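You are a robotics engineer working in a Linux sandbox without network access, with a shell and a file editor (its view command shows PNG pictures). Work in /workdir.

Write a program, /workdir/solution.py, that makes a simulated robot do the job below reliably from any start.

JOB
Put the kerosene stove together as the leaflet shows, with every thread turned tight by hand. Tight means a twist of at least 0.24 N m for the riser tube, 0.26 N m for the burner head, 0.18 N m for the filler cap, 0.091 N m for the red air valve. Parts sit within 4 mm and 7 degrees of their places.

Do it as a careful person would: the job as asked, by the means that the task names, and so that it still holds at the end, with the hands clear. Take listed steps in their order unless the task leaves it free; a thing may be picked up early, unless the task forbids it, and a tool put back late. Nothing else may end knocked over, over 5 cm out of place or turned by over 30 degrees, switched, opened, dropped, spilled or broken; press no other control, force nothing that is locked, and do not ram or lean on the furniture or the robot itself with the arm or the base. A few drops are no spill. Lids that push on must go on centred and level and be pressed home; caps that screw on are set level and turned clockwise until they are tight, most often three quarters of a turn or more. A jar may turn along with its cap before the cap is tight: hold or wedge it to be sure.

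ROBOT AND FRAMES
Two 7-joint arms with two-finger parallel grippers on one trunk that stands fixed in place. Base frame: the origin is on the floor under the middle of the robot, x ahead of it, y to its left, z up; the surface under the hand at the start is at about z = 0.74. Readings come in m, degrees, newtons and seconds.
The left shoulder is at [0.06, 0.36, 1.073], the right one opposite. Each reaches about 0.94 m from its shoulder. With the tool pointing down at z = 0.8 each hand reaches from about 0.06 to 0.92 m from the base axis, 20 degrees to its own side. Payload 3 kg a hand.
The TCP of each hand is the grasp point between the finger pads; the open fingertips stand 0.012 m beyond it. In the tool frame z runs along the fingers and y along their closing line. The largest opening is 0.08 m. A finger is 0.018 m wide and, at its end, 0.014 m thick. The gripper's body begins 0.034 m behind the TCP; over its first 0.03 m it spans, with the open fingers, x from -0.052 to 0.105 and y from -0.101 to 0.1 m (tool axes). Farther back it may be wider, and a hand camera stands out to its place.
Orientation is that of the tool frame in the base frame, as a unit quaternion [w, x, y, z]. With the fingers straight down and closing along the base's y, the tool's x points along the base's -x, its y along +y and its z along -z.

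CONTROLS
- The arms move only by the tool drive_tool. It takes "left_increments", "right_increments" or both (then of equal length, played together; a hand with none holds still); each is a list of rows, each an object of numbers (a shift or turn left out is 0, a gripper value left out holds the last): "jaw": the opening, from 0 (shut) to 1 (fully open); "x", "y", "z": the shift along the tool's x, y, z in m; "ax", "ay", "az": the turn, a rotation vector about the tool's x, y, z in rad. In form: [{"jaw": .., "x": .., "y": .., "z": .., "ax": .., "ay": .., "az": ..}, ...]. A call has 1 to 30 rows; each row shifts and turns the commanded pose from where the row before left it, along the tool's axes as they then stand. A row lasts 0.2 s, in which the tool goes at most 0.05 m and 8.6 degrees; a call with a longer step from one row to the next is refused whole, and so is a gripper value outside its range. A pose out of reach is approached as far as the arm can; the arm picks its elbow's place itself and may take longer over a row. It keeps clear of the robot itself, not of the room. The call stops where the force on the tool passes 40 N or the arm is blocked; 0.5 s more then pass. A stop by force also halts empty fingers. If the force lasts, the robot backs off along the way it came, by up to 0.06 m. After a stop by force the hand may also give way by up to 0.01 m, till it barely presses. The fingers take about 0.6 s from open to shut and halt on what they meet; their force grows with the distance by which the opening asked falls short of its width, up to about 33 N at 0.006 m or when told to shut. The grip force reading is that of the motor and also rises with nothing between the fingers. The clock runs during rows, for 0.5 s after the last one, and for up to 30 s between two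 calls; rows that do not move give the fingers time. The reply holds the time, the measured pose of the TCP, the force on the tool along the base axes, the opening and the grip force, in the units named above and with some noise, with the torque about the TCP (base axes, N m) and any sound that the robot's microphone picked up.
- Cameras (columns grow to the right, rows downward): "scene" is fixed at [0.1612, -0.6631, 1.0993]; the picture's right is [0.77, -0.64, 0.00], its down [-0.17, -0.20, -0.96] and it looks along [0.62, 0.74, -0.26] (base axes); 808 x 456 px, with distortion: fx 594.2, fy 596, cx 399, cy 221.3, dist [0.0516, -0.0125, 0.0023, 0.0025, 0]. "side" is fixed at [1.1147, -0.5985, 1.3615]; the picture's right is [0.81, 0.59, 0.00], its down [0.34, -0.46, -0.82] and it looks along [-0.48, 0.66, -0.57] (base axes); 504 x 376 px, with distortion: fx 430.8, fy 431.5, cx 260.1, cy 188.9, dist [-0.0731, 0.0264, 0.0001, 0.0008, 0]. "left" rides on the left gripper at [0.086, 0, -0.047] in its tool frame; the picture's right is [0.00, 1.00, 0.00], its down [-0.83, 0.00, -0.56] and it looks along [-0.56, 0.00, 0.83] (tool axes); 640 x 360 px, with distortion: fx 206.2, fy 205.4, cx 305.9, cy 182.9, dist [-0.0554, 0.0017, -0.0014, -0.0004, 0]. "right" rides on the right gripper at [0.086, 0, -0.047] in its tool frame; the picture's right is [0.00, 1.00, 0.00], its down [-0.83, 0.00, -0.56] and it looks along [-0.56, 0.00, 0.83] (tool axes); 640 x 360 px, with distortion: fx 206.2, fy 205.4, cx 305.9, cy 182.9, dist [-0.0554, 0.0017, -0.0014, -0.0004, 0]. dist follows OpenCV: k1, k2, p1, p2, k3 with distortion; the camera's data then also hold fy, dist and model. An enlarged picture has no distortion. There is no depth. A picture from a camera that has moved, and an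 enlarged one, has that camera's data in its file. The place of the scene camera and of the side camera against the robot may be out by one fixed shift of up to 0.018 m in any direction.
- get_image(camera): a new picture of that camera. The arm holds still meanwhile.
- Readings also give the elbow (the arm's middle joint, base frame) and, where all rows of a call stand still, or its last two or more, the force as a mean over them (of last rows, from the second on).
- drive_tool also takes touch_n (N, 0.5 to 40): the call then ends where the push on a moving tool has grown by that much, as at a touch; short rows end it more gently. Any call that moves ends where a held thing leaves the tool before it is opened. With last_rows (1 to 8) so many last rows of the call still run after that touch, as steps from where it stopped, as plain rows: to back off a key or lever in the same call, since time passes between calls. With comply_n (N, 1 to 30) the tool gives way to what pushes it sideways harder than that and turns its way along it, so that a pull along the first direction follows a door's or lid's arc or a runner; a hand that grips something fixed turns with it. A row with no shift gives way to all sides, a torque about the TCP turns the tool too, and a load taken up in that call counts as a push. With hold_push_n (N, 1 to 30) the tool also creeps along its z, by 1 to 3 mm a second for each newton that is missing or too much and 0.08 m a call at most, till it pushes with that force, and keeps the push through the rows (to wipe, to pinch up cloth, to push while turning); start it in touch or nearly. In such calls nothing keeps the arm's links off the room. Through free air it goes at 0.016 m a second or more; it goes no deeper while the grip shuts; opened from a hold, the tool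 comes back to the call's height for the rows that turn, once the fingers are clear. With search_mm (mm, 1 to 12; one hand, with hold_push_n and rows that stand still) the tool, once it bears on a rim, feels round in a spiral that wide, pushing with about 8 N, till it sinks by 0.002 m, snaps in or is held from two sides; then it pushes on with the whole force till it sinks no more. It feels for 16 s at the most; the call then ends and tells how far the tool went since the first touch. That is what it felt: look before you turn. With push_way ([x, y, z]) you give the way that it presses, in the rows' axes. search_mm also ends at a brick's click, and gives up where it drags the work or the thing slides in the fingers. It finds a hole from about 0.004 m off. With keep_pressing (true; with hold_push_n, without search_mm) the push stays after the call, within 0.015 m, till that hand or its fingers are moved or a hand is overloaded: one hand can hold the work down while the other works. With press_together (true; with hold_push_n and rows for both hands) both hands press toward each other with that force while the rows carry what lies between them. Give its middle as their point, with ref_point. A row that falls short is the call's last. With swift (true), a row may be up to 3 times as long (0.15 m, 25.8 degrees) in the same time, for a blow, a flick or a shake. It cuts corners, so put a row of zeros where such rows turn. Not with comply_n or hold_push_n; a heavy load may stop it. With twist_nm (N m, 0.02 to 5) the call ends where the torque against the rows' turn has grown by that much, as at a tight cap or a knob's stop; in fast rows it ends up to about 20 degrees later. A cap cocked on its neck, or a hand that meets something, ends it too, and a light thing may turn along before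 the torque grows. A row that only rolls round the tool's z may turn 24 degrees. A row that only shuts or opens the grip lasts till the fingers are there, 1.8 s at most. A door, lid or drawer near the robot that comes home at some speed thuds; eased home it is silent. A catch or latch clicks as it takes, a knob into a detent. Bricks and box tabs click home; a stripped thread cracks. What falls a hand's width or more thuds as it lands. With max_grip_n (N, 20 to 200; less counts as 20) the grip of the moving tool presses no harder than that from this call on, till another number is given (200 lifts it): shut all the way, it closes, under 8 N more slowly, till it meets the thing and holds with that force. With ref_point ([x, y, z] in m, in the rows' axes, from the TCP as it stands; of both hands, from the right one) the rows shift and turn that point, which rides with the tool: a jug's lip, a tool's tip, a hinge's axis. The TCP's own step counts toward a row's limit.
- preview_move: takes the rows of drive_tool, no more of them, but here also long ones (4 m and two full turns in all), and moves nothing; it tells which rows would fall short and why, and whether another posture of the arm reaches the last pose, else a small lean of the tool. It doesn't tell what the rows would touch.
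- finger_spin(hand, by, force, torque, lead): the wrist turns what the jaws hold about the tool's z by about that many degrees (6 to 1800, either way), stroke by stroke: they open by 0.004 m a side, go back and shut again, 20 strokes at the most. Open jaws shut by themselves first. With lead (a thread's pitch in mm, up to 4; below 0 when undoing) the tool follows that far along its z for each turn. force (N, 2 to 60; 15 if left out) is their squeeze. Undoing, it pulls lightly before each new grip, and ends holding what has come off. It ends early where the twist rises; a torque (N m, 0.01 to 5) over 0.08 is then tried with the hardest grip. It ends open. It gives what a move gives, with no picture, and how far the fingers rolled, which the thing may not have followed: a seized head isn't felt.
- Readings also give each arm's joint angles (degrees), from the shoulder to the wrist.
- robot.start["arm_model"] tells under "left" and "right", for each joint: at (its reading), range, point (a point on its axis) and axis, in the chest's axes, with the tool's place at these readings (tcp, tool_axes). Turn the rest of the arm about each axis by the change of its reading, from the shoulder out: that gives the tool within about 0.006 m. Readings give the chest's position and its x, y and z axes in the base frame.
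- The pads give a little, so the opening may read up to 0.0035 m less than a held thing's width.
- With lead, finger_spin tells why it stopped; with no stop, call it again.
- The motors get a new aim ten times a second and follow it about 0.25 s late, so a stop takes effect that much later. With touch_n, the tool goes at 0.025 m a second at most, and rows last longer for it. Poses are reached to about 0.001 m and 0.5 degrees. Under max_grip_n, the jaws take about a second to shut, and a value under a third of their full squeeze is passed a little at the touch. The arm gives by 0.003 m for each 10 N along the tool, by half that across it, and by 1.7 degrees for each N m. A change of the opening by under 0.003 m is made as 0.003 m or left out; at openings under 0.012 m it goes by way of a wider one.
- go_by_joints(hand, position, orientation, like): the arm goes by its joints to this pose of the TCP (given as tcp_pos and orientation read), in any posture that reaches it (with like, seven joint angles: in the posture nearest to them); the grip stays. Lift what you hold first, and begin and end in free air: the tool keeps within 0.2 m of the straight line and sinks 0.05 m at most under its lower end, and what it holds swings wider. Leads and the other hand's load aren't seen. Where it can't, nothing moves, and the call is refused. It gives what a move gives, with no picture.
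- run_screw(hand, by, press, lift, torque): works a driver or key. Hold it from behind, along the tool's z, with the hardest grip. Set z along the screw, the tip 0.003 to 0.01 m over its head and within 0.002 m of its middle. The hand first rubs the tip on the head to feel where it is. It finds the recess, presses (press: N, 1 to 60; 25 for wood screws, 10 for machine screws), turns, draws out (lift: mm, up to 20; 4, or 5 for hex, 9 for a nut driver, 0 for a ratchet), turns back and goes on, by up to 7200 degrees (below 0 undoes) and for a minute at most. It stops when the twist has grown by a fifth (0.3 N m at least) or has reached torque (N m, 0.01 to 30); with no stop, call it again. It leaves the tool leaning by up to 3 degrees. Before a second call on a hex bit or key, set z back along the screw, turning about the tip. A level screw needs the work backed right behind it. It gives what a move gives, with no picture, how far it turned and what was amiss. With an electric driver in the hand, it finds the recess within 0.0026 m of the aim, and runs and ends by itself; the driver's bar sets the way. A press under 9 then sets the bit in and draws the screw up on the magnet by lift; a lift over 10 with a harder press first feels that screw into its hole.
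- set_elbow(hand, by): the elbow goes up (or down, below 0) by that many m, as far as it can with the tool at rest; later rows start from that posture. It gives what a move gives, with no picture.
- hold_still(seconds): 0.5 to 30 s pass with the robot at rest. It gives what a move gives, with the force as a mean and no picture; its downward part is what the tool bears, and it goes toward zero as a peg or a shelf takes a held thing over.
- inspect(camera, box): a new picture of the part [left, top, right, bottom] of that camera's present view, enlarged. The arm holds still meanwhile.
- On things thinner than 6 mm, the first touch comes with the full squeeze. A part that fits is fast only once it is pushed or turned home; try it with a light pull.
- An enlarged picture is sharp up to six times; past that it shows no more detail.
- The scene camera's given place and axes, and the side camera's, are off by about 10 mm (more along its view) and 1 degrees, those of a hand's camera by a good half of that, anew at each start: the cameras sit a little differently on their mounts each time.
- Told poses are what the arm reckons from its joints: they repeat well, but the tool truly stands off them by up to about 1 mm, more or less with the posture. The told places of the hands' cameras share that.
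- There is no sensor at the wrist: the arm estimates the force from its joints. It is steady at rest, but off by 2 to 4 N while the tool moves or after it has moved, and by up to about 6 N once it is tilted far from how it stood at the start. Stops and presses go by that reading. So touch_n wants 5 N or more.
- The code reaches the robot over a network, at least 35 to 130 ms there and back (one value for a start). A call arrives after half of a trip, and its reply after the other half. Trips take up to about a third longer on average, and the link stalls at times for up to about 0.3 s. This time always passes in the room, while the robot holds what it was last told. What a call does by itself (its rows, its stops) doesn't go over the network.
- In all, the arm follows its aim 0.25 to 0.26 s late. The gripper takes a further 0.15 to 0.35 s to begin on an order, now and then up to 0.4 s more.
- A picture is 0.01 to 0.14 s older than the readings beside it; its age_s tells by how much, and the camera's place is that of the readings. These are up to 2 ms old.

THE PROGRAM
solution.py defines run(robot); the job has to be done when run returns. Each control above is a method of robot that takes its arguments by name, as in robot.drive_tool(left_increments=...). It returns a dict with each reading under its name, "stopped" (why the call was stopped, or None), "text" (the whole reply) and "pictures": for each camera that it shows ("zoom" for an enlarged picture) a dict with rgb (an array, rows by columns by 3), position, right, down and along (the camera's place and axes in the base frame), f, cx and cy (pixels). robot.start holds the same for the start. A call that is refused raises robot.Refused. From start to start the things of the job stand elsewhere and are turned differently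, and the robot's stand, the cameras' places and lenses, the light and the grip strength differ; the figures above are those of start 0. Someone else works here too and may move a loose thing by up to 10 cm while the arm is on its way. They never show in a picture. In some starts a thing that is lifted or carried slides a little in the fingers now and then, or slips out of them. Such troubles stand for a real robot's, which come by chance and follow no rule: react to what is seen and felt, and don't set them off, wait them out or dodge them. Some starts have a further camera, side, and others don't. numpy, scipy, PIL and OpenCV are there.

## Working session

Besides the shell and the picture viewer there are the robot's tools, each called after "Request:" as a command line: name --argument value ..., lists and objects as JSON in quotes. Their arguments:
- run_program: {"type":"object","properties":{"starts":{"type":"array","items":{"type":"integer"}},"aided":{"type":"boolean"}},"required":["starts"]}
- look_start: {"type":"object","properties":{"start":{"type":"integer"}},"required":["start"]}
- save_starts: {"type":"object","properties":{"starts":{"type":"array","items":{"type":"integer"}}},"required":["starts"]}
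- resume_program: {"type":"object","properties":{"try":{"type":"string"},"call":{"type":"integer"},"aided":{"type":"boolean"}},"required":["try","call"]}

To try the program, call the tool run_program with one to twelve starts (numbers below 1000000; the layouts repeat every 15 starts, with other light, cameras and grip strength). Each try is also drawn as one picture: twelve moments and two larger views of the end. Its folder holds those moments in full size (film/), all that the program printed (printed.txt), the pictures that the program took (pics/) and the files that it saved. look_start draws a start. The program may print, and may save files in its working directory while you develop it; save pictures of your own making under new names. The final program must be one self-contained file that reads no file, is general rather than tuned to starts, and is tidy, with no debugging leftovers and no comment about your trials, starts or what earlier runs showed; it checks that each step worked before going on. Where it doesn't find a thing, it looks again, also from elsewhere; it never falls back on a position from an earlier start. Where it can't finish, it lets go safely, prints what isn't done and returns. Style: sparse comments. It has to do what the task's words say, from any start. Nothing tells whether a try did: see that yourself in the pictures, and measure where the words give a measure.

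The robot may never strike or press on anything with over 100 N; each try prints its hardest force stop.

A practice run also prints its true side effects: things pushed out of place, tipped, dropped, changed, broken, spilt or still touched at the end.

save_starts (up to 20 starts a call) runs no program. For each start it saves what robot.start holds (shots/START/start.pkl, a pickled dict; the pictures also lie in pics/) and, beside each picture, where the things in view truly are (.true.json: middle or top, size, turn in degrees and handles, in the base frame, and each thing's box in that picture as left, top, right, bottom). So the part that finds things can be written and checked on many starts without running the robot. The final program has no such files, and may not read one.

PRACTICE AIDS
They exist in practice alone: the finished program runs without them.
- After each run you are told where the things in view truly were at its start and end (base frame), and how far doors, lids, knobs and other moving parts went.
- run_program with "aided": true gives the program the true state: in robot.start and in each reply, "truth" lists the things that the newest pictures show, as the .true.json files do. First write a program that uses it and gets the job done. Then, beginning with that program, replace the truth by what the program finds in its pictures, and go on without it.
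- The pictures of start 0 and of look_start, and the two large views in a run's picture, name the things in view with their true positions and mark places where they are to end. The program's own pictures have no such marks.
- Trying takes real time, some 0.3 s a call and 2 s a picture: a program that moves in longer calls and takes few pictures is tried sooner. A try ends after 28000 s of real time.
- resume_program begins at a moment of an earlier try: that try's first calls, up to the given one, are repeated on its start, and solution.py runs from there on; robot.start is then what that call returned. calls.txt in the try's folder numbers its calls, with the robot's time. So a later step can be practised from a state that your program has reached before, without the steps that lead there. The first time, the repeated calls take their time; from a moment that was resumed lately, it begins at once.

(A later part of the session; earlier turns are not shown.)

```bash
cd /workdir; cat src/g_world.py src/b_models.py
```

```text
# ---------------------------------------------------------------- what is on the table

LIKELY, SURE = 1.15, 1.45  # how well a picture has to match a thing


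def leaning(T):
    """The poses that a leg may have with its foot in a hole of the block."""
    return [pose(T[:3, 3], rot(w)) for w in grid([7.6 * DEG, 7.6 * DEG, 0], 1.5 * DEG)]


def all_round(low, high, width):
    return tuple((low, high, width, a, 0, 0) for a in range(0, 180, 15))


class Thing:
    """`grips`: the stretches of its axis where the pads may hold it, as (from, to, width) in mm and, for a thing
    that is not round, the turn of the grip in degrees and its x and y."""

    def __init__(self, name, model, *grips, topples=True):
        self.name, self.model, self.grips = name, model, grips
        self.rests = sorted(model.rests, key=lambda T: -T[2, 2]) if topples else [EYE]
        self.local = None  # its pose in the room or, where it has one, on its base
        self.base = None
        self.certainty = 0.0
        self.dropped = False  # it may lean or lie on something
        self.failures = collections.Counter()  # by hand and kind of grasp
        self.mirages = []  # places where it seemed to be and was not

    @property
    def T(self):
        if self.base is None:
            return self.local
        return None if self.base.T is None else self.base.T @ self.local

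    @T.setter
    def T(self, T):
        self.local = T if self.base is None else inv(self.base.T) @ T

    @property
    def fitted(self):
        return self.base is not None and self.base.model is TANK

    def attach(self, base):
        T, self.base = self.T, base
        self.T = T

    def doubts(self, arm, grasps):
        return np.array([0.6 * self.failures[arm.side, g.kind] for g in grasps])

    def rolled(self, poses):
        """The valve rolls on its hub until a wing dips to the table. Its pose is kept as if the wings were level."""
        rolls = (0, -8, 8, -16, 16, -23, 23) if self.model is VALVE else (0,)
        return [T @ spin(a * DEG) for T in poses for a in rolls]

    def at_rest(self, T):
        """The pose with the roll taken out that a lying thing may have about its axis."""
        if abs(T[2, 2]) > 0.5:
            return T
        return T @ spin(wrap(heading(T[2, :2]) - np.pi / 2, np.pi))

    def lookalikes(self):
        """Poses on the table for which the present one may have been mistaken."""
        axis, radius = self.T[:3, 2], self.model.radius
        if abs(axis[2]) > 0.9:
            return [pose([*self.middle[:2], TABLE]) @ rest for rest in self.rests if rest[2, 2] * axis[2] < -0.9]
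        slides = grid([0.7 * radius, 0, 0], 0.012)[:, :1] * axis * [1, 1, 0]
        return self.rolled([shifted(turned(self.T, EZ * a, self.middle), slide) for a in (0, np.pi) for slide in slides])

    @property
    def sunk(self):
        return TABLE - apply(self.T, self.model.cloud)[:, 2].min()

    @property
    def middle(self):
        return apply(self.T, self.model.centre)

    @property
    def upright(self):
        return self.T[2, 2] > np.cos(12 * DEG)


class World:
    def __init__(self):
        self.tank = Thing('tank', TANK, *all_round(78.8, 88.8, 28), topples=False)
        self.handle = None  # the part, screwed tight, by which the tank is held once its boss is covered
        self.strainer = Thing('strainer', STRAINER, (14, 23, 21))
        self.filler_cap = Thing('filler cap', FILLER_CAP, (0, 22.5, 32.7))
        self.valve = Thing('air valve', VALVE, (0, 9, 11.6, 0, 0, 0), (8.8, 13, 27.7, 90, 0, 0))
        self.valve.rests = self.valve.rests[:3:2]  # it doesn't stay on the edge of a wing
        self.plunger = Thing('plunger', PLUNGER, (52.2, 61.8, 18.9), (32, 40.1, 24))
        self.riser = Thing('riser tube', RISER, (0.7, 26.2, 25.8))
        self.cup = Thing('spirit cup', SPIRIT_CUP, (0, 12, 50.2))
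        self.burner = Thing('burner head', BURNER, (33, 42.5, 47.1), (30, 33, 58.2), (44, 48.5, 31))
        self.inner_cap = Thing('inner flame cap', INNER_CAP, (0, 13.6, 21))
        self.outer_cap = Thing('outer flame cap', OUTER_CAP, (0, 25.4, 39.4))
        self.guard = Thing('wind guard', WIND_GUARD, (0, 33.3, 57.4))
        self.guard.rests = self.guard.rests[:2]  # it looks the same upside down
        self.legs = [Thing(f'leg {k + 1}', LEG, (70, 146, 9.2), (50, 105, 9.2), (15, 55, 9.2)) for k in range(3)]
        self.ring = Thing('pan ring', PAN_RING, *((0, 9.6, 41.6, a, 0, 57.3) for a in (0, 120, 240)),
                          *((0, 9.6, 18.8, a, 0, 69.1) for a in range(30, 390, 60)))
        self.block = Thing('block', BLOCK, *((6, 26.5, 60, 0, x, 0) for x in (35, 60, 85, 110)), topples=False)
        self.leaflet = Thing('leaflet', LEAFLET, topples=False)
        self.things = [self.leaflet, self.block, self.tank, self.strainer, self.filler_cap, self.valve, self.plunger, self.riser,
                       self.cup, self.burner, self.inner_cap, self.outer_cap, self.guard, *self.legs, self.ring]
        for leg, slot in zip(self.legs, SLOTS):
            leg.base, leg.local, leg.rests = self.block, slot, leg.rests[1:]  # it doesn't stand by itself
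        self.top = np.zeros((0, 2))  # outline of the table's top, as far as it has been seen
        self.leaflet_views, self.leaflet_votes = [], 0.0
        self.haunts = {}  # for the tank or the block, while it is lost: a lid over all places where it may be

    def hold_tank_by(self, part):
        (low, high, width), z = part.grips[0], part.local[2, 3] / MM
        self.handle, self.tank.grips = part, all_round(z + low, z + high, width)

    def known(self, *skip):
        return [t for t in self.things if t.T is not None and t not in skip]

    def missing(self):
        return [t for t in self.things if t.local is None]

    def doubtful(self):
        return [t for t in self.things[1:] if t.local is None or not t.base and t.certainty < SURE]

    def solids(self, *skip):
        return [(t.model, t.T) for t in self.known(*skip)]

    def cloud(self, *skip):
        lids = [lid for thing, lid in self.haunts.items() if thing.T is None]
        return np.concatenate([np.zeros((0, 3)), *lids] + [apply(T, model.cloud) for model, T in self.solids(*skip)])

    def stove(self, *skip):
        """The tank and the parts on it as one model."""
        parts = [t for t in self.things if t.fitted and t not in skip]
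        return Model(*TANK.solids, *(s.moved(t.local) for t in parts for s in t.model.solids), folds=1) if parts else TANK

    def group(self, *things):
        """The things with all that stands on them."""
        return [t for t in self.things if t in things or t.base in things]

    def inset(self, points):
        """How far the points are inside the table's edges."""
        planes = ConvexHull(self.top).equations
        return -(np.asarray(points)[..., :2] @ planes[:, :2].T + planes[:, 2]).max(-1)

    def forget(self, thing):
        if thing in (self.tank, self.block) and thing.T is not None:
            lid, top = grid([0.25, 0.25, 0], 0.01), max(apply(t.T, t.model.corners)[:, 2].max() for t in self.group(thing))
            self.haunts[thing] = lid[norm(lid) < thing.model.radius + 0.1] + [*thing.middle[:2], top]
        thing.base = thing.local = None

    def refute(self, thing):
        """Forgets a thing that is not where it seemed to be."""
        thing.mirages.append(thing.middle)
        self.forget(thing)

    def table_in(self, view):
        """Masks of a whole picture: the bare table, and all within its outline."""
        table = view.likeness('table') > 0.25
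        _, labels, stats, _ = cv2.connectedComponentsWithStats(cv2.erode(np.uint8(table), np.ones((3, 3), np.uint8)))
        sure = np.isin(labels, 1 + np.flatnonzero(stats[1:, cv2.CC_STAT_AREA] > 2500))
        if not sure.any():
            return table, sure
        rim = cv2.convexHull(np.int32(np.argwhere(sure)[:, ::-1]))[:, 0]
        seen = view.on_level(rim, TABLE)[:, :2]
        self.top = np.r_[self.top, seen[norm(seen - view.eye[:2]) < 0.7]]
        return table, cv2.fillConvexPoly(np.zeros(table.shape, np.uint8), rim, 1) > 0

    def find_leaflet(self, view):
        """Adds the picture to the evidence for where the leaflet leans: paper on the board, table at its foot."""
        table, area = self.table_in(view)
        free = ~grown(covered(view, view.blinds), 3)
        paper = (view.likeness('paper') * area - 1.5 * table) * free
        board = np.array([(s * 0.19, y, s * 0.265) for s in (0.02, 0.06, 0.12, 0.2, 0.3, 0.45) for y in np.linspace(-0.2, 0.2, 11)])
        foot = board[:11] * EY - 0.008 * EX
        places, yaws = grid([0.12, 0.4, 0], 0.01) + [1.0, 0, TABLE], np.arange(-33, 34, 3) * DEG
        self.leaflet_views.append(view)
        self.leaflet_votes += np.array([lookup(view, paper, apply(spin(a), board) + places[:, None]).sum(1)
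                                        + 2 * lookup(view, table * free, apply(spin(a), foot) + places[:, None]).sum(1) for a in yaws])
        a, p = np.unravel_index(self.leaflet_votes.argmax(), self.leaflet_votes.shape)
        if self.leaflet_votes[a, p] > 28:
            slack = [0.01, 0.01, 1e-4, 1e-4, 1e-4, 0.04]
            self.leaflet.T = refine(self.leaflet_views, LEAFLET, pose(places[p]) @ spin(yaws[a]), slack, widths=(4, 3, 2, 1.3))[0]
        dbg('leaflet', self.leaflet_votes[a, p], places[p], yaws[a] / DEG, self.leaflet.T is not None and (self.leaflet.T[:3, 3] / MM, heading(self.leaflet.T[:3, 0]) / DEG))  #D

    def explore(self, view, thing, guesses, reach):
        """The pose in which the thing, resting on the table or on others, best fits the picture; and how well."""
        model, others, tree = thing.model, self.solids(thing), cKDTree(self.cloud(thing, self.leaflet))

        def afloat(T):
            points = apply(T, model.cloud[::len(model.cloud) // 150 + 1])
            height = points[:, 2].min() - TABLE
            return min(height, tree.query(points)[0].min() - 4 * MM) if height > 0 else -height

        T, edges = explore(view, model, guesses, reach, others, afloat)
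        share, colours = colour_fit(view, model, T, others)
        twin = any(t.model is model and norm(t.middle - apply(T, model.centre)) < 0.02 for t in self.known(thing))
        twin = twin or within(apply(T, model.cloud), others).mean() > 0.2
        dbg('explore', thing.name, round(edges, 2), np.round([share, colours], 2), round(afloat(T) / MM), twin, apply(T, model.centre) / MM, T[:3, 2], TRUTH(thing), view=(view, [(model, T)], others))  #D
        return T, edges * (share > 0.45 and colours > 0.4 and afloat(T) < 0.012 and not twin)

    def blobs(self, view):
        """Patches of a whole picture that are neither table nor a known thing, largest first."""
        table, area = self.table_in(view)
        strange = area & ~table & ~grown(covered(view, self.solids() + view.blinds, 2), 4)
        count, labels = cv2.connectedComponents(cv2.morphologyEx(np.uint8(strange), cv2.MORPH_OPEN, np.ones((3, 3), np.uint8)))
        out = []
        for k in range(1, count):
            points = view.on_level(np.argwhere(labels == k)[:, ::-1], TABLE + 0.01)
            middle = np.median(points, 0)
            size = len(points) * view.pixel_size(middle) ** 2
            if size > 70 * MM ** 2 and norm(middle - view.eye) < 0.62:
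                out.append((size, points))
        return [points for _, points in sorted(out, key=lambda b: -b[0])]

    def recognise(self, view, blob, things):
        """Which of the things the blob is: a list of (certainty, thing, pose), best first."""
        others = self.solids()
        known = covered(view, others + view.blinds, 4) > 0
        near = np.zeros(known.shape, np.uint8)
        for pixel in np.round(view.project(blob[::len(blob) // 3000 + 1])).astype(int):
            cv2.circle(near, tuple(map(int, pixel)), int(5 * MM / view.pixel_size(blob.mean(0))) + 2, 1, -1)
        odd = (1 - view.likeness('table')) * near * ~known
        gains = {p: view.likeness(p) * odd for p in PAINTS}
        total = max(odd.sum(), 1.0)
        models = {thing: self.stove() if thing is self.tank else thing.model for thing in things}
        rough = [(*self.match_colours(view, blob, model, rest, gains, known), thing, model) for thing, model in models.items()
                 if max(gains[s.paint].sum() for s in model.solids) > 0.15 * total for rest in thing.rests]
        rough.sort(key=lambda r: -r[0])
        out = []
        for gain, guesses, thing, model in rough[:6]:
            if gain > max(0.45 * rough[0][0], 0):
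                reach, tilt = max(4 * MM, 0.07 * model.radius), (0.05 if thing is self.tank else 0.015)
                slack = [reach, reach, 1.5 * MM, tilt, tilt, 0.15]
                T, edges = locate([view], model, thing.rolled(guesses), [reach, reach, 0], slack, others)
                if thing is self.tank:
                    T, edges = best_third(view, model, T, slack, others)
                share, colours = colour_fit(view, model, T, others)
                points, _, area = sample(view, model, T)
                explains = min(lookup(view, odd, points).sum() * area / total, 1.0)
                if edges > 0.25 and colours > 0.4 and share > 0.45:
                    out.append((edges + 0.5 * colours + 0.7 * explains + 0.06 * (T[2, 2] > 0.9), thing, thing.at_rest(T)))
        return sorted(out, key=lambda r: -r[0])

    @staticmethod
    def match_colours(view, blob, model, rest, gains, known):
        """Slides the model over the blob at all turns. Returns the best gain and the poses that come near it."""
        period = 2 * np.pi if abs(rest[2, 2]) < 0.99 else 2 * np.pi / model.folds if model.folds else 0
        rest = shifted(rest, -apply(rest, model.centre) * [1, 1, 0])
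        spread = view.on_level(view.project(blob), TABLE + apply(rest, model.centre)[2])
        low, high = np.percentile(spread, [1, 99], axis=0)
        step = max(model.radius / 3.5, norm(high - low) / 25)
        found = []
        for yaw in np.arange(0, period, 12 * DEG) if period else [0.0]:
            T = pose([*(low + high)[:2] / 2, TABLE]) @ spin(yaw) @ rest
            points, paints, area = sample(view, model, T, 120)
            best, gain = np.zeros(3), 0.0
            for shifts in grid([*((high - low)[:2] / 2 + step), 0], step), grid([step, step, 0], step / 3.01):
                moved = points + (best + shifts)[:, None]
                scores = sum(lookup(view, gains[p], moved[:, paints == p]).sum(1) for p in set(paints))
                scores = area * (scores - 0.35 * (~lookup(view, known, moved, True)).sum(1))
                best, gain = best + shifts[scores.argmax()], scores.max()
            found.append((gain, shifted(T, best)))
        best = max(gain for gain, _ in found)
        finer = np.arange(-5, 6, 2) * DEG if model.radius > 0.06 and period else [0.0]
        return best, [turned(T, EZ * a, apply(T, model.centre)) for gain, T in found if gain >= best - 0.2 * abs(best) for a in finer]

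    def learn(self, view, blob):
        """Names the blob if it can. A better match takes a name over from a worse one."""
        loose = [t for t in self.things[1:] if not t.base and (t.T is None or t not in (self.tank, self.block, *self.legs))]
        for certainty, thing, T in self.recognise(view, blob, loose)[:1]:
            mirage = any(norm(apply(T, thing.model.centre) - place) < 0.025 for place in thing.mirages)
            if certainty > max(LIKELY if thing.T is None else thing.certainty, SURE * mirage):
                thing.T, thing.certainty = T, certainty
                return thing
        return None


# ---------------------------------------------------------------- the stove and the hand (mm)

TABLE = 0.74
SOCKETS = [pose(bearing(a * DEG) * 88.2 * MM) @ lift(75.6 * MM) for a in (30, 150, 270)]
NECK = pose(bearing(210 * DEG) * 54.2 * MM) @ lift(100.7 * MM)
PUMP = spin(330 * DEG) @ pose([83.4 * MM, 0, 111.1 * MM], rot(EY * 40 * DEG))
BOSS = lift(88.8 * MM)


def mouth(outer, inner, depth):
    return [(outer, -0.6), (outer - 0.6, 0), (inner, 0), (inner, -depth), (0, -depth)]


def capped(radius, height, bevel):
    return [(radius, height - bevel), (radius - bevel, height)]


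TANK = Model(
    Lathe('brass', [(0, 14), (75, 14), (77.7, 14.7), (79.3, 16.4), (79.9, 19), (79.9, 58.2), (79.2, 60.9), (77.4, 63.2),
                    (74.9, 64.9), (68, 69), (60, 72.8), (45, 76.6), (30, 79.6), (13, 81.3), (0, 81.5)]),
    Lathe('brass', [(0, -10), (14, -10), (14, 0), (4.55, 0), *capped(4.55, 10.9, 0.9), (0, 10.9)], BOSS),
    Lathe('brass', [(0, -35), (11.45, -35), *mouth(11.45, 7.66, 22)], NECK),
    Lathe('brass', [(0, -60), (10.4, -60), *mouth(10.4, 7.25, 38)], PUMP),
    *(Lathe('brass', [(0, -75.6), (9.6, -75.6), (9.6, -71.6), (8.45, -66.6), *mouth(8.45, 4.72, 28)], T) for T in SOCKETS),
    folds=1)
STRAINER = Model(
    Lathe('gauze', [(0, 0), (7.05, 0), (7.05, 14), (0, 14)]),
    Lathe('gauze', [(0, 14), (10.5, 14), (10.5, 23), (7.5, 23), (7.5, 22.9), (0, 22.9)]))
FILLER_CAP = Model(
    Lathe('brass', [(12, 0), (16.35, 0), *capped(16.35, 24, 1.5), (2.35, 24), *capped(2.35, 32, 0.7), (0, 32), (0, 20), (12, 20)]))
VALVE = Model(
    Lathe('red', [(2.8, 0), (5.8, 0), (5.8, 9), (2.8, 9)]),
    *(Convex('red', [(x, y, z) for y in (-1.75, 1.75) for x, z in ((4, 0.4), (13.8, 8.8), (13.9, 13), (9.1, 15.7), (4, 6.6))],
             spin(a)) for a in (0, np.pi)),
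    folds=2)
PLUNGER = Model(
    Lathe('brown', [(0, 0), (5.3, 0), (6.85, 1.5), (6.85, 32), (0, 32)]),
    Lathe('brass', [(0, 32), (12, 32), (12, 40.1), (2.45, 40.1), (2.45, 50), (0, 50)]),
    Lathe('black', [(0, 50), (6.5, 50), (9.45, 52.2), (9.45, 61.8), (7, 65.1), (0, 65.1)]))
RISER = Model(
    Lathe('brass', [(5.1, 0), (12.2, 0), (12.9, 0.7), (12.9, 14.4), (12.3, 14.8), (12.9, 15.2), (12.9, 26.2), (3.9, 26.2),
                    *capped(3.9, 41.2, 1), (0, 41.2), (0, 14), (5.1, 14)]))
SPIRIT_CUP = Model(Lathe('copper', [(4.6, 0), (25.1, 0), (25.1, 12), (22.5, 12), (22.5, 2.9), (4.6, 2.9)]))
BURNER = Model(
    Lathe('brown', [(4.5, 0), (9.3, 0), (9.3, 30), (29.1, 30), (29.1, 33), (23.55, 33), *capped(23.55, 44, 1.5), (15.5, 44),
                    *capped(15.5, 50, 1.5), (0, 50), (0, 14), (4.5, 14)]),
    Lathe('brass', [(0, 50), (6.1, 50), *capped(6.1, 60, 1.2), (0, 60)]))
INNER_CAP = Model(Lathe('steel', [(6.8, 0), (10.5, 0), *capped(10.5, 15.1, 1.5), (0, 15.1), (0, 12), (6.8, 12)]))
OUTER_CAP = Model(Lathe('black', [(16.3, 0), (19.7, 0), *capped(19.7, 27, 1.55), (0, 27), (0, 24), (16.3, 24)]))
WIND_GUARD = Model(Lathe('blue', [(25.2, 0), (28.7, 0), *capped(28.7, 33.9, 0.6), (25.2, 33.9)]))
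LEG = Model(
    Lathe('steel', [(0, 0), (4.6, 0), (4.6, 146), (7.5, 149.8), (7.5, 153), (2.96, 153), (2.96, 158), (0.9, 162), (0, 162)]))
PAN_RING = Model(
    Lathe('black', [(60.1, 0), (78.1, 0), (78.1, 9.6), (60.1, 9.6)]),
    *(Lathe('black', [(4.3, 0), (12.9, 0), (12.9, 9.5), (4.3, 9.5)], pose(T[:3, 3] * [1, 1, 0])) for T in SOCKETS),
    *(block('black', (36.5, 76), (-2.9, 2.9), (2.3, 14.6), spin(a * DEG)) for a in (90, 210, 330)),
    folds=3)
SLOTS = [pose([x * MM, 0, 7 * MM]) for x in (-100, -55, -10)]
BLOCK = Model(
    block('wood', (-125, 125), (-30, 30), (0, 26.5)),
    *(Lathe('black', [(0, 26.4), (r, 26.4), (r, 26.6), (0, 26.6)], pose(EX * x * MM)) for x, r in ((35, 7.5), (92, 10.3))),
    folds=1)
LEAFLET = Model(
    Convex('paper', [(x, y, z) for y in (-210, 210) for x, z in ((0, 1.5), (2, 0), (191, 265), (193, 263.5))]),
    Convex('paper', [(x, y, z) for y in (-145, 145) for x, z in ((8, 0), (185, 0), (185, 2), (8, 2))]),
    folds=1)


def fingers(opening):
    """Both fingers in the tool's frame."""
    sections = ([(8.76, -6.57, 0, 9.41), (8.76, 8.42, 0, 9.41), (7.63, 9.55, 0, 9.41)],
                [(8.79, -6.57, 9.41, 14.44), (8.79, 8.42, 9.41, 14.18), (7.66, 9.55, 9.41, 14.18)],
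                [(8.87, -6.57, 7.71, 15.4), (10.69, -27, 19.48, 27.21)])
    return Model(*(Convex('black', [(s * x, y, z) for x, z, *ys in section for y in ys for s in (-1, 1)],
                          pose([0.92 * MM, 0, 0.2 * MM]) @ spin(a) @ pose(EY * opening / 2))
                   for section in sections for a in (0, np.pi)), folds=1)


# boxes round the hand, as x, y and z spans in the tool's frame
PALM = [((-23, 23), (-102, 102), (-60, -34)), ((-32, 32), (-104, 104), (-122, -60)), ((-53, -30), (-22, 22), (-83, -46))]
CAMERA_AND_WRIST = [((72, 107), (-14, 14), (-84, -48)), ((20, 80), (-7, 7), (-104, -64)),
                    ((-27, 27), (-98, 98), (-158, -114)), ((-42, 42), (-42, 42), (-290, -114))]


def hand_boxes(opening):
    half = opening / 2 / MM
    finger = [((-9, 9), (half, half + 15), (-6, 12.5)), ((-10, 10), (half + 6, half + 21), (-17, -6)),
              ((-11, 11), (half + 12, half + 28), (-34, -17))]
    return np.array([*finger, *((x, (-y[1], -y[0]), z) for x, y, z in finger), *PALM, *CAMERA_AND_WRIST]) * MM


@functools.lru_cache(8)
def hand_in_view(opening):
    """What of the hand hides things from its own camera."""
    return Model(*fingers(opening).solids, *(block('grey', *b) for b in [*hand_boxes(opening)[[2, 5]] / MM, PALM[0]]))
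```

```bash
cd /workdir; cat dev/t_drop.py; cat tools/par.sh tools/build.sh tools/final.sh; cat dev/offline.py
```

```text
# offline: drops the part of a step somewhere on the table and sees whether the planner copes
__name__='x'; exec(open('/workdir/dev/t_job.py').read())
def cks(run):
    out={}
    for p in sorted(glob.glob(f'/workdir/runs/032_start{run}/ck/*.pkl'),key=lambda p:int(p.split('/')[-1][:-4])):
        tag=pickle.load(open(p,'rb'))['tag']
        if tag.startswith('carry_out'): out[tag[10:]]=p
    return out
def case(seed):
    rng=np.random.default_rng(seed); run=87+seed%12; C=cks(run); name=list(C)[(seed//12*5+seed)%len(C)]
    job=from_ck(C[name]); w=job.world; step=next(s for s in job.steps.values() if s.part.name==name); part=step.part
    if part.T is None: return None
    a,b=part.middle,job.seat(step)[:3,3]; part.base=None; tree=cKDTree(w.cloud(part))
    rests=[r for r in part.rests if part is not w.ring or r[2,2]>.9]
    for k in range(500):
        p=(a+(b-a)*rng.uniform(0.2,1)+rng.normal(0,.06,3))*[1,1,0]; R=spin(rng.uniform(0,6.28))@rests[rng.integers(len(rests))]
        T=shifted(R,p-apply(R,part.model.centre)*[1,1,0]+EZ*TABLE); P=apply(T,part.model.cloud)
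        if tree.query(P)[0].min()>3*MM and not within(P,w.solids(part)).any() and p[0]>.56 and P[:,0].max()<w.leaflet.T[0,3]-.02: break
    part.T=T; part.dropped=True
    return job,step,f'{seed} r{run} {name} at {(p[:2]/MM).round()} tilt {np.arccos(np.clip(T[2,2],-1,1))/DEG:.0f} tank {norm(p[:2]-w.tank.T[:2,3])/MM:.0f}'
if len(sys.argv)>1 and sys.argv[0].endswith('t_drop.py'):
  for seed in map(int,sys.argv[1:]):
    c=case(seed)
    if c:
        job,step,text=c; LOG.clear(); t0=time.time(); Job.tighten=lambda *a:None
        ok=_p(job,job.carry_out,step,tries=1) and _p(job,job.return_block,tries=1)
        print('ok  ' if ok else 'FAIL',text,f'{time.time()-t0:.0f}s','; '.join(LOG),flush=True)
#!/bin/bash
# par.sh script args...: runs the script on two cores, half of the arguments each
export OMP_NUM_THREADS=1 OPENBLAS_NUM_THREADS=1; s=$1; shift; A=(); B=(); i=0
for x in "$@"; do if ((i++%2)); then B+=($x); else A+=($x); fi; done
timeout ${TMO:-550} python3 $s "${A[@]}" > /tmp/a.txt 2>&1 & timeout ${TMO:-550} python3 $s "${B[@]}" > /tmp/b.txt 2>&1; wait; cat /tmp/a.txt /tmp/b.txt
#!/bin/bash
# build.sh [dev files...]
cd /workdir; cat src/*.py "$@" > solution.py; python3 -m py_compile solution.py && rm -rf __pycache__ && wc -l solution.py
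#!/bin/bash
cd /workdir; cat src/*.py | grep -v '#D$' > solution.py; python3 -m py_compile solution.py && rm -rf __pycache__ && wc -l solution.py; grep -n "dbg\|probe" solution.py
exec(open('/workdir/tools/lib.py').read())
import time
NAMES={'stove tank':'tank','fuel strainer':'strainer','pump plunger':'plunger','copper spirit cup':'cup','inner flame cap':'inner_cap','outer flame cap':'outer_cap','wind guard':'guard','pan ring':'ring','filler cap':'filler_cap','red air valve':'valve','riser tube':'riser','burner head':'burner'}
def truth(s):
    out={}
    for f in glob.glob(f'/workdir/shots/{s}/pics/*.true.json'):
        for t in json.load(open(f))['things']: out[(t['name'],tuple(t['centre']))]=t
    return list(out.values())
class FakeRobot:
    def __init__(s,n): s.start=pickle.load(open(f'/workdir/shots/{n}/start.pkl','rb'))
def make_job(n,seed=0):
    rng=np.random.default_rng(seed*100+n)
    job=Job(FakeRobot(n)); w=job.world; tr=truth(n)
    for t in tr:
        if t['name'] in NAMES:
            th=getattr(w,NAMES[t['name']]); m=th.model
            rest=min(th.rests,key=lambda T:abs(np.arccos(np.clip(T[2,2],-1,1))/DEG-t['tilt']))
            T=spin(t['yaw']*DEG if t['tilt']<20 else rng.uniform(0,6.28))@rest
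            th.T=shifted(T,(np.array(t['centre'])-apply(T,(m.low+m.high)/2))*[1,1,0]+EZ*TABLE)
    legs=[t for t in tr if t['name']=='stove leg']; a=legs[0]['yaw']*DEG
    p=np.mean([t['centre'] for t in legs],0)
    if len(legs)<3: print('legs missing',n)
    w.block.T=pose([*(p+bearing(a)*0.055)[:2],TABLE])@spin(a)
    for l,s in zip(w.legs,SLOTS): l.T=w.block.T@s
    w.leaflet.T=pose([0.975,0.05,TABLE])
    w.top=np.array([(0.551,-.65),(0.551,.65),(1.25,.65),(1.25,-.65)])
    for t in w.things:
        if t.T is None: print('missing',n,t.name)
    return job
def from_ck(path,n=0):
    g=dict(globals()); exec(open('/workdir/dev/probe.py').read().split('def load(')[1].split('def resume')[0].join(['def load(','']),g); g['CALLS']=[0]
    return g['load'](None.__class__ and type('R',(),dict(start={}))(),path)
```

```bash
cd /workdir; cp -r src bak/src_032b; cat dev/t_job.py; sed -n 1,110p src/a_geom.py; cat tools/sub.py
```

```text
exec(open('/workdir/dev/offline.py').read())
LOG=[]
def dbg(*a,**k):
    if a[0] in('make way','shift','MISHAP'): LOG.append(' '.join(str(x.round().astype(int).tolist() if isinstance(x,np.ndarray) else x) for x in a).replace("'",''))
print=lambda *a,_p=print,**k: _p(*a,**k) if k else None
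def goto(self,q):
    arm=self.arm; load=apply(self.grip,self.held.model.cloud) if self.held else np.zeros((1,3))
    route(arm,q,Relief(self.world.cloud(self.held)),load); put(arm,q)
def put(arm,q):
    T=arm.chain.forward(q[None])[0][0]; r=arm.readings
    r[f'{arm.side}_joint angles']=q/DEG; r[f'{arm.side}_tcp_pos']=T[:3,3]; r[f'{arm.side}_orientation']=np.roll(Rotation.from_matrix(T[:3,:3]).as_quat(),1)
def amove(arm,goal,*a,**k):
    q,ok=arm.chain.follow(goal[None],arm.q[None]); put(arm,q[0])
Arm.move=amove; Arm.calibrate=lambda a:True
def jaw(arm,o): arm.readings[f'{arm.side}_opening']=o
Arm.jaw=jaw
def take(self,thing,tr):
    self.use(tr.arm); thing.T=tr.source; g=tr.source@tr.grasp.G
    self.reach(shifted(g,backing(g)*STAND_OFF),tr.pick); put(tr.arm,tr.pick); tr.arm.jaw(tr.grasp.width)
    thing.attach(None); self.held,self.grasp,self.width,self.grip=thing,tr.grasp,tr.grasp.width,inv(tr.grasp.G); self.last=tr
def release(self,T):
    self.arm.move(T@inv(self.grip)); self.held.T=T; self.held=None; self.arm.jaw(ajar(self.width)); self.arm.move(shifted(self.arm.T,backing(self.arm.T)*STAND_OFF))
def set_down(self,goal,near):
    t=self.held; self.reach(shifted(goal@inv(self.grip),EZ*.03),near); release(self,goal)
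    rest=min(t.rests,key=lambda T:abs(np.arccos(T[2,2])-np.arccos(np.clip(t.T[2,2],-1,1))))
    up=unit(t.T[2,:3]*[1,1,0] if abs(rest[2,2])<.99 else EX)*norm(rest[2,:2])+EZ*rest[2,2]
    T=turned(t.T,swing(t.T[:3,:3]@up,EZ),t.T[:3,3]); t.T=pose([*T[:2,3],TABLE+rest[2,3]],T[:3,:3])
    LOG.append(f'relay {t.name} {self.arm.side[0]}{self.last.cost:.1f} to {goal[:2,3].round(2)} tilt {np.arccos(np.clip(goal[2,2],-1,1))/DEG:.0f}')
def drag(self,thing,tr): self.take(thing,tr); release(self,tr.goal)
def place(self,step):
    tr=self.fetch(step); self.reach(tr.goal@lift(step.depth+.03)@inv(self.grip),tr.place); release(self,tr.goal@lift(-step.travel)); step.part.attach(self.world.tank)
    if tr.cost>1.5 or step.part.name=="air valve": LOG.append(f'({step.part.name} {tr.cost:.1f}/{tr.grasp.pitch/DEG:.0f})')
def tighten(self,step):
    p,s=self.plan_strokes(step); self.use(p.arm); self.reach(shifted(p.source@p.grasp.G,EZ*.045),p.pick)
    if s<3: LOG.append(f'({step.part.name} stroke {s/DEG:.0f})')
Cell.withdraw=lambda s,w: s.arm.move(shifted(s.arm.T,w)); Cell.travel=goto; Cell.take=take; Cell.set_down=set_down; Cell.drag=drag; Job.place=place; Job.tighten=tighten; Cell.survey=lambda *a:None; Workshop.study_tank=lambda s:None; Job.check_fit=lambda *a:None; World.forget=lambda *a:None
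_p=Job.persist; Job.persist=lambda s,*a,tries=0:_p(s,*a,tries=2)
if __name__=='__main__':
  for n in map(int,sys.argv[1:]):
    job=make_job(n%15,n//15); t0=time.time(); LOG.clear()
    if n%15==6: job.world.tank.T=turned(job.world.tank.T,-EY*5*DEG,np.array([.551,0,.754]))
    job.work()
    print(n,'OK' if len(job.finished)==len(job.steps) else 'FAILED',round(time.time()-t0),'; '.join(LOG),flush=True)
"""Assembles the kerosene stove in the order of its leaflet.

Every part has a 3-D model. The hand cameras are calibrated on the fingers, parts are found by
colour and measured by fitting their models to the edges in enlarged pictures. Grasps and paths
are chosen with a model of the arms and of the things on the table.
"""
import collections
import contextlib
import functools
import itertools

import cv2
import numpy as np
from scipy.spatial import ConvexHull, cKDTree
from scipy.spatial.transform import Rotation

MM = 1e-3
DEG = np.pi / 180
EX, EY, EZ = np.eye(3)
EYE = np.eye(4)


# ---------------------------------------------------------------- poses

def norm(v):
    return np.linalg.norm(v, axis=-1)


def unit(v):
    v = np.asarray(v, float)
    return v / np.maximum(norm(v), 1e-12)[..., None]


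def rot(vector):
    return cv2.Rodrigues(np.asarray(vector, float))[0]


def rotvec(R):
    return Rotation.from_matrix(R).as_rotvec()


def pose(p=(0, 0, 0), R=None):
    T = np.eye(4)
    T[:3, 3] = p
    if R is not None:
        T[:3, :3] = R
    return T


inv = np.linalg.inv


def apply(T, points):
    return np.asarray(points) @ T[:3, :3].T + T[:3, 3]


def shifted(T, by):
    T = np.array(T)
    T[..., :3, 3] += by
    return T


def turned(T, vector, about):
    R = rot(vector)
    return pose(about + R @ (T[:3, 3] - about), R @ T[:3, :3])


def between(start, goal, count, about=np.zeros(3)):
    """Poses from start to goal in so many steps. The point `about` goes straight."""
    w = rotvec(start[:3, :3].T @ goal[:3, :3])
    a, b = apply(start, about), apply(goal, about)
    return np.array([pose(a + (b - a) * s, start[:3, :3] @ rot(w * s)) for s in np.linspace(0, 1, count + 1)]) @ pose(-about)


def spin(angle):
    return pose(R=rot(EZ * angle))


def spun_like(T, other):
    """T, turned about its own z to come nearest to the other pose."""
    R = T[:3, :3].T @ other[:3, :3]
    return T @ spin(np.arctan2(R[1, 0] - R[0, 1], R[0, 0] + R[1, 1]))


def lift(z):
    return pose(EZ * z)


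def angle_between(a, b):
    return np.arctan2(norm(np.cross(a, b)), np.dot(a, b))


def swing(a, b):
    """The least rotation that takes direction a to b, as a vector."""
    axis = np.cross(a, b)
    if norm(axis) < 1e-9:
        axis = np.cross(a, [0.36, 0.48, 0.8])
    return unit(axis) * angle_between(a, b)


def heading(v):
    return np.arctan2(v[1], v[0])


def bearing(angle):
    return np.array([np.cos(angle), np.sin(angle), 0.0])


def wrap(angle, period=2 * np.pi):
    return (angle + period / 2) % period - period / 2
def sub(f,a,b):
    f='/workdir/src/'+f; s=open(f).read(); assert s.count(a)==1,(f,s.count(a),a); open(f,'w').write(s.replace(a,b))
```

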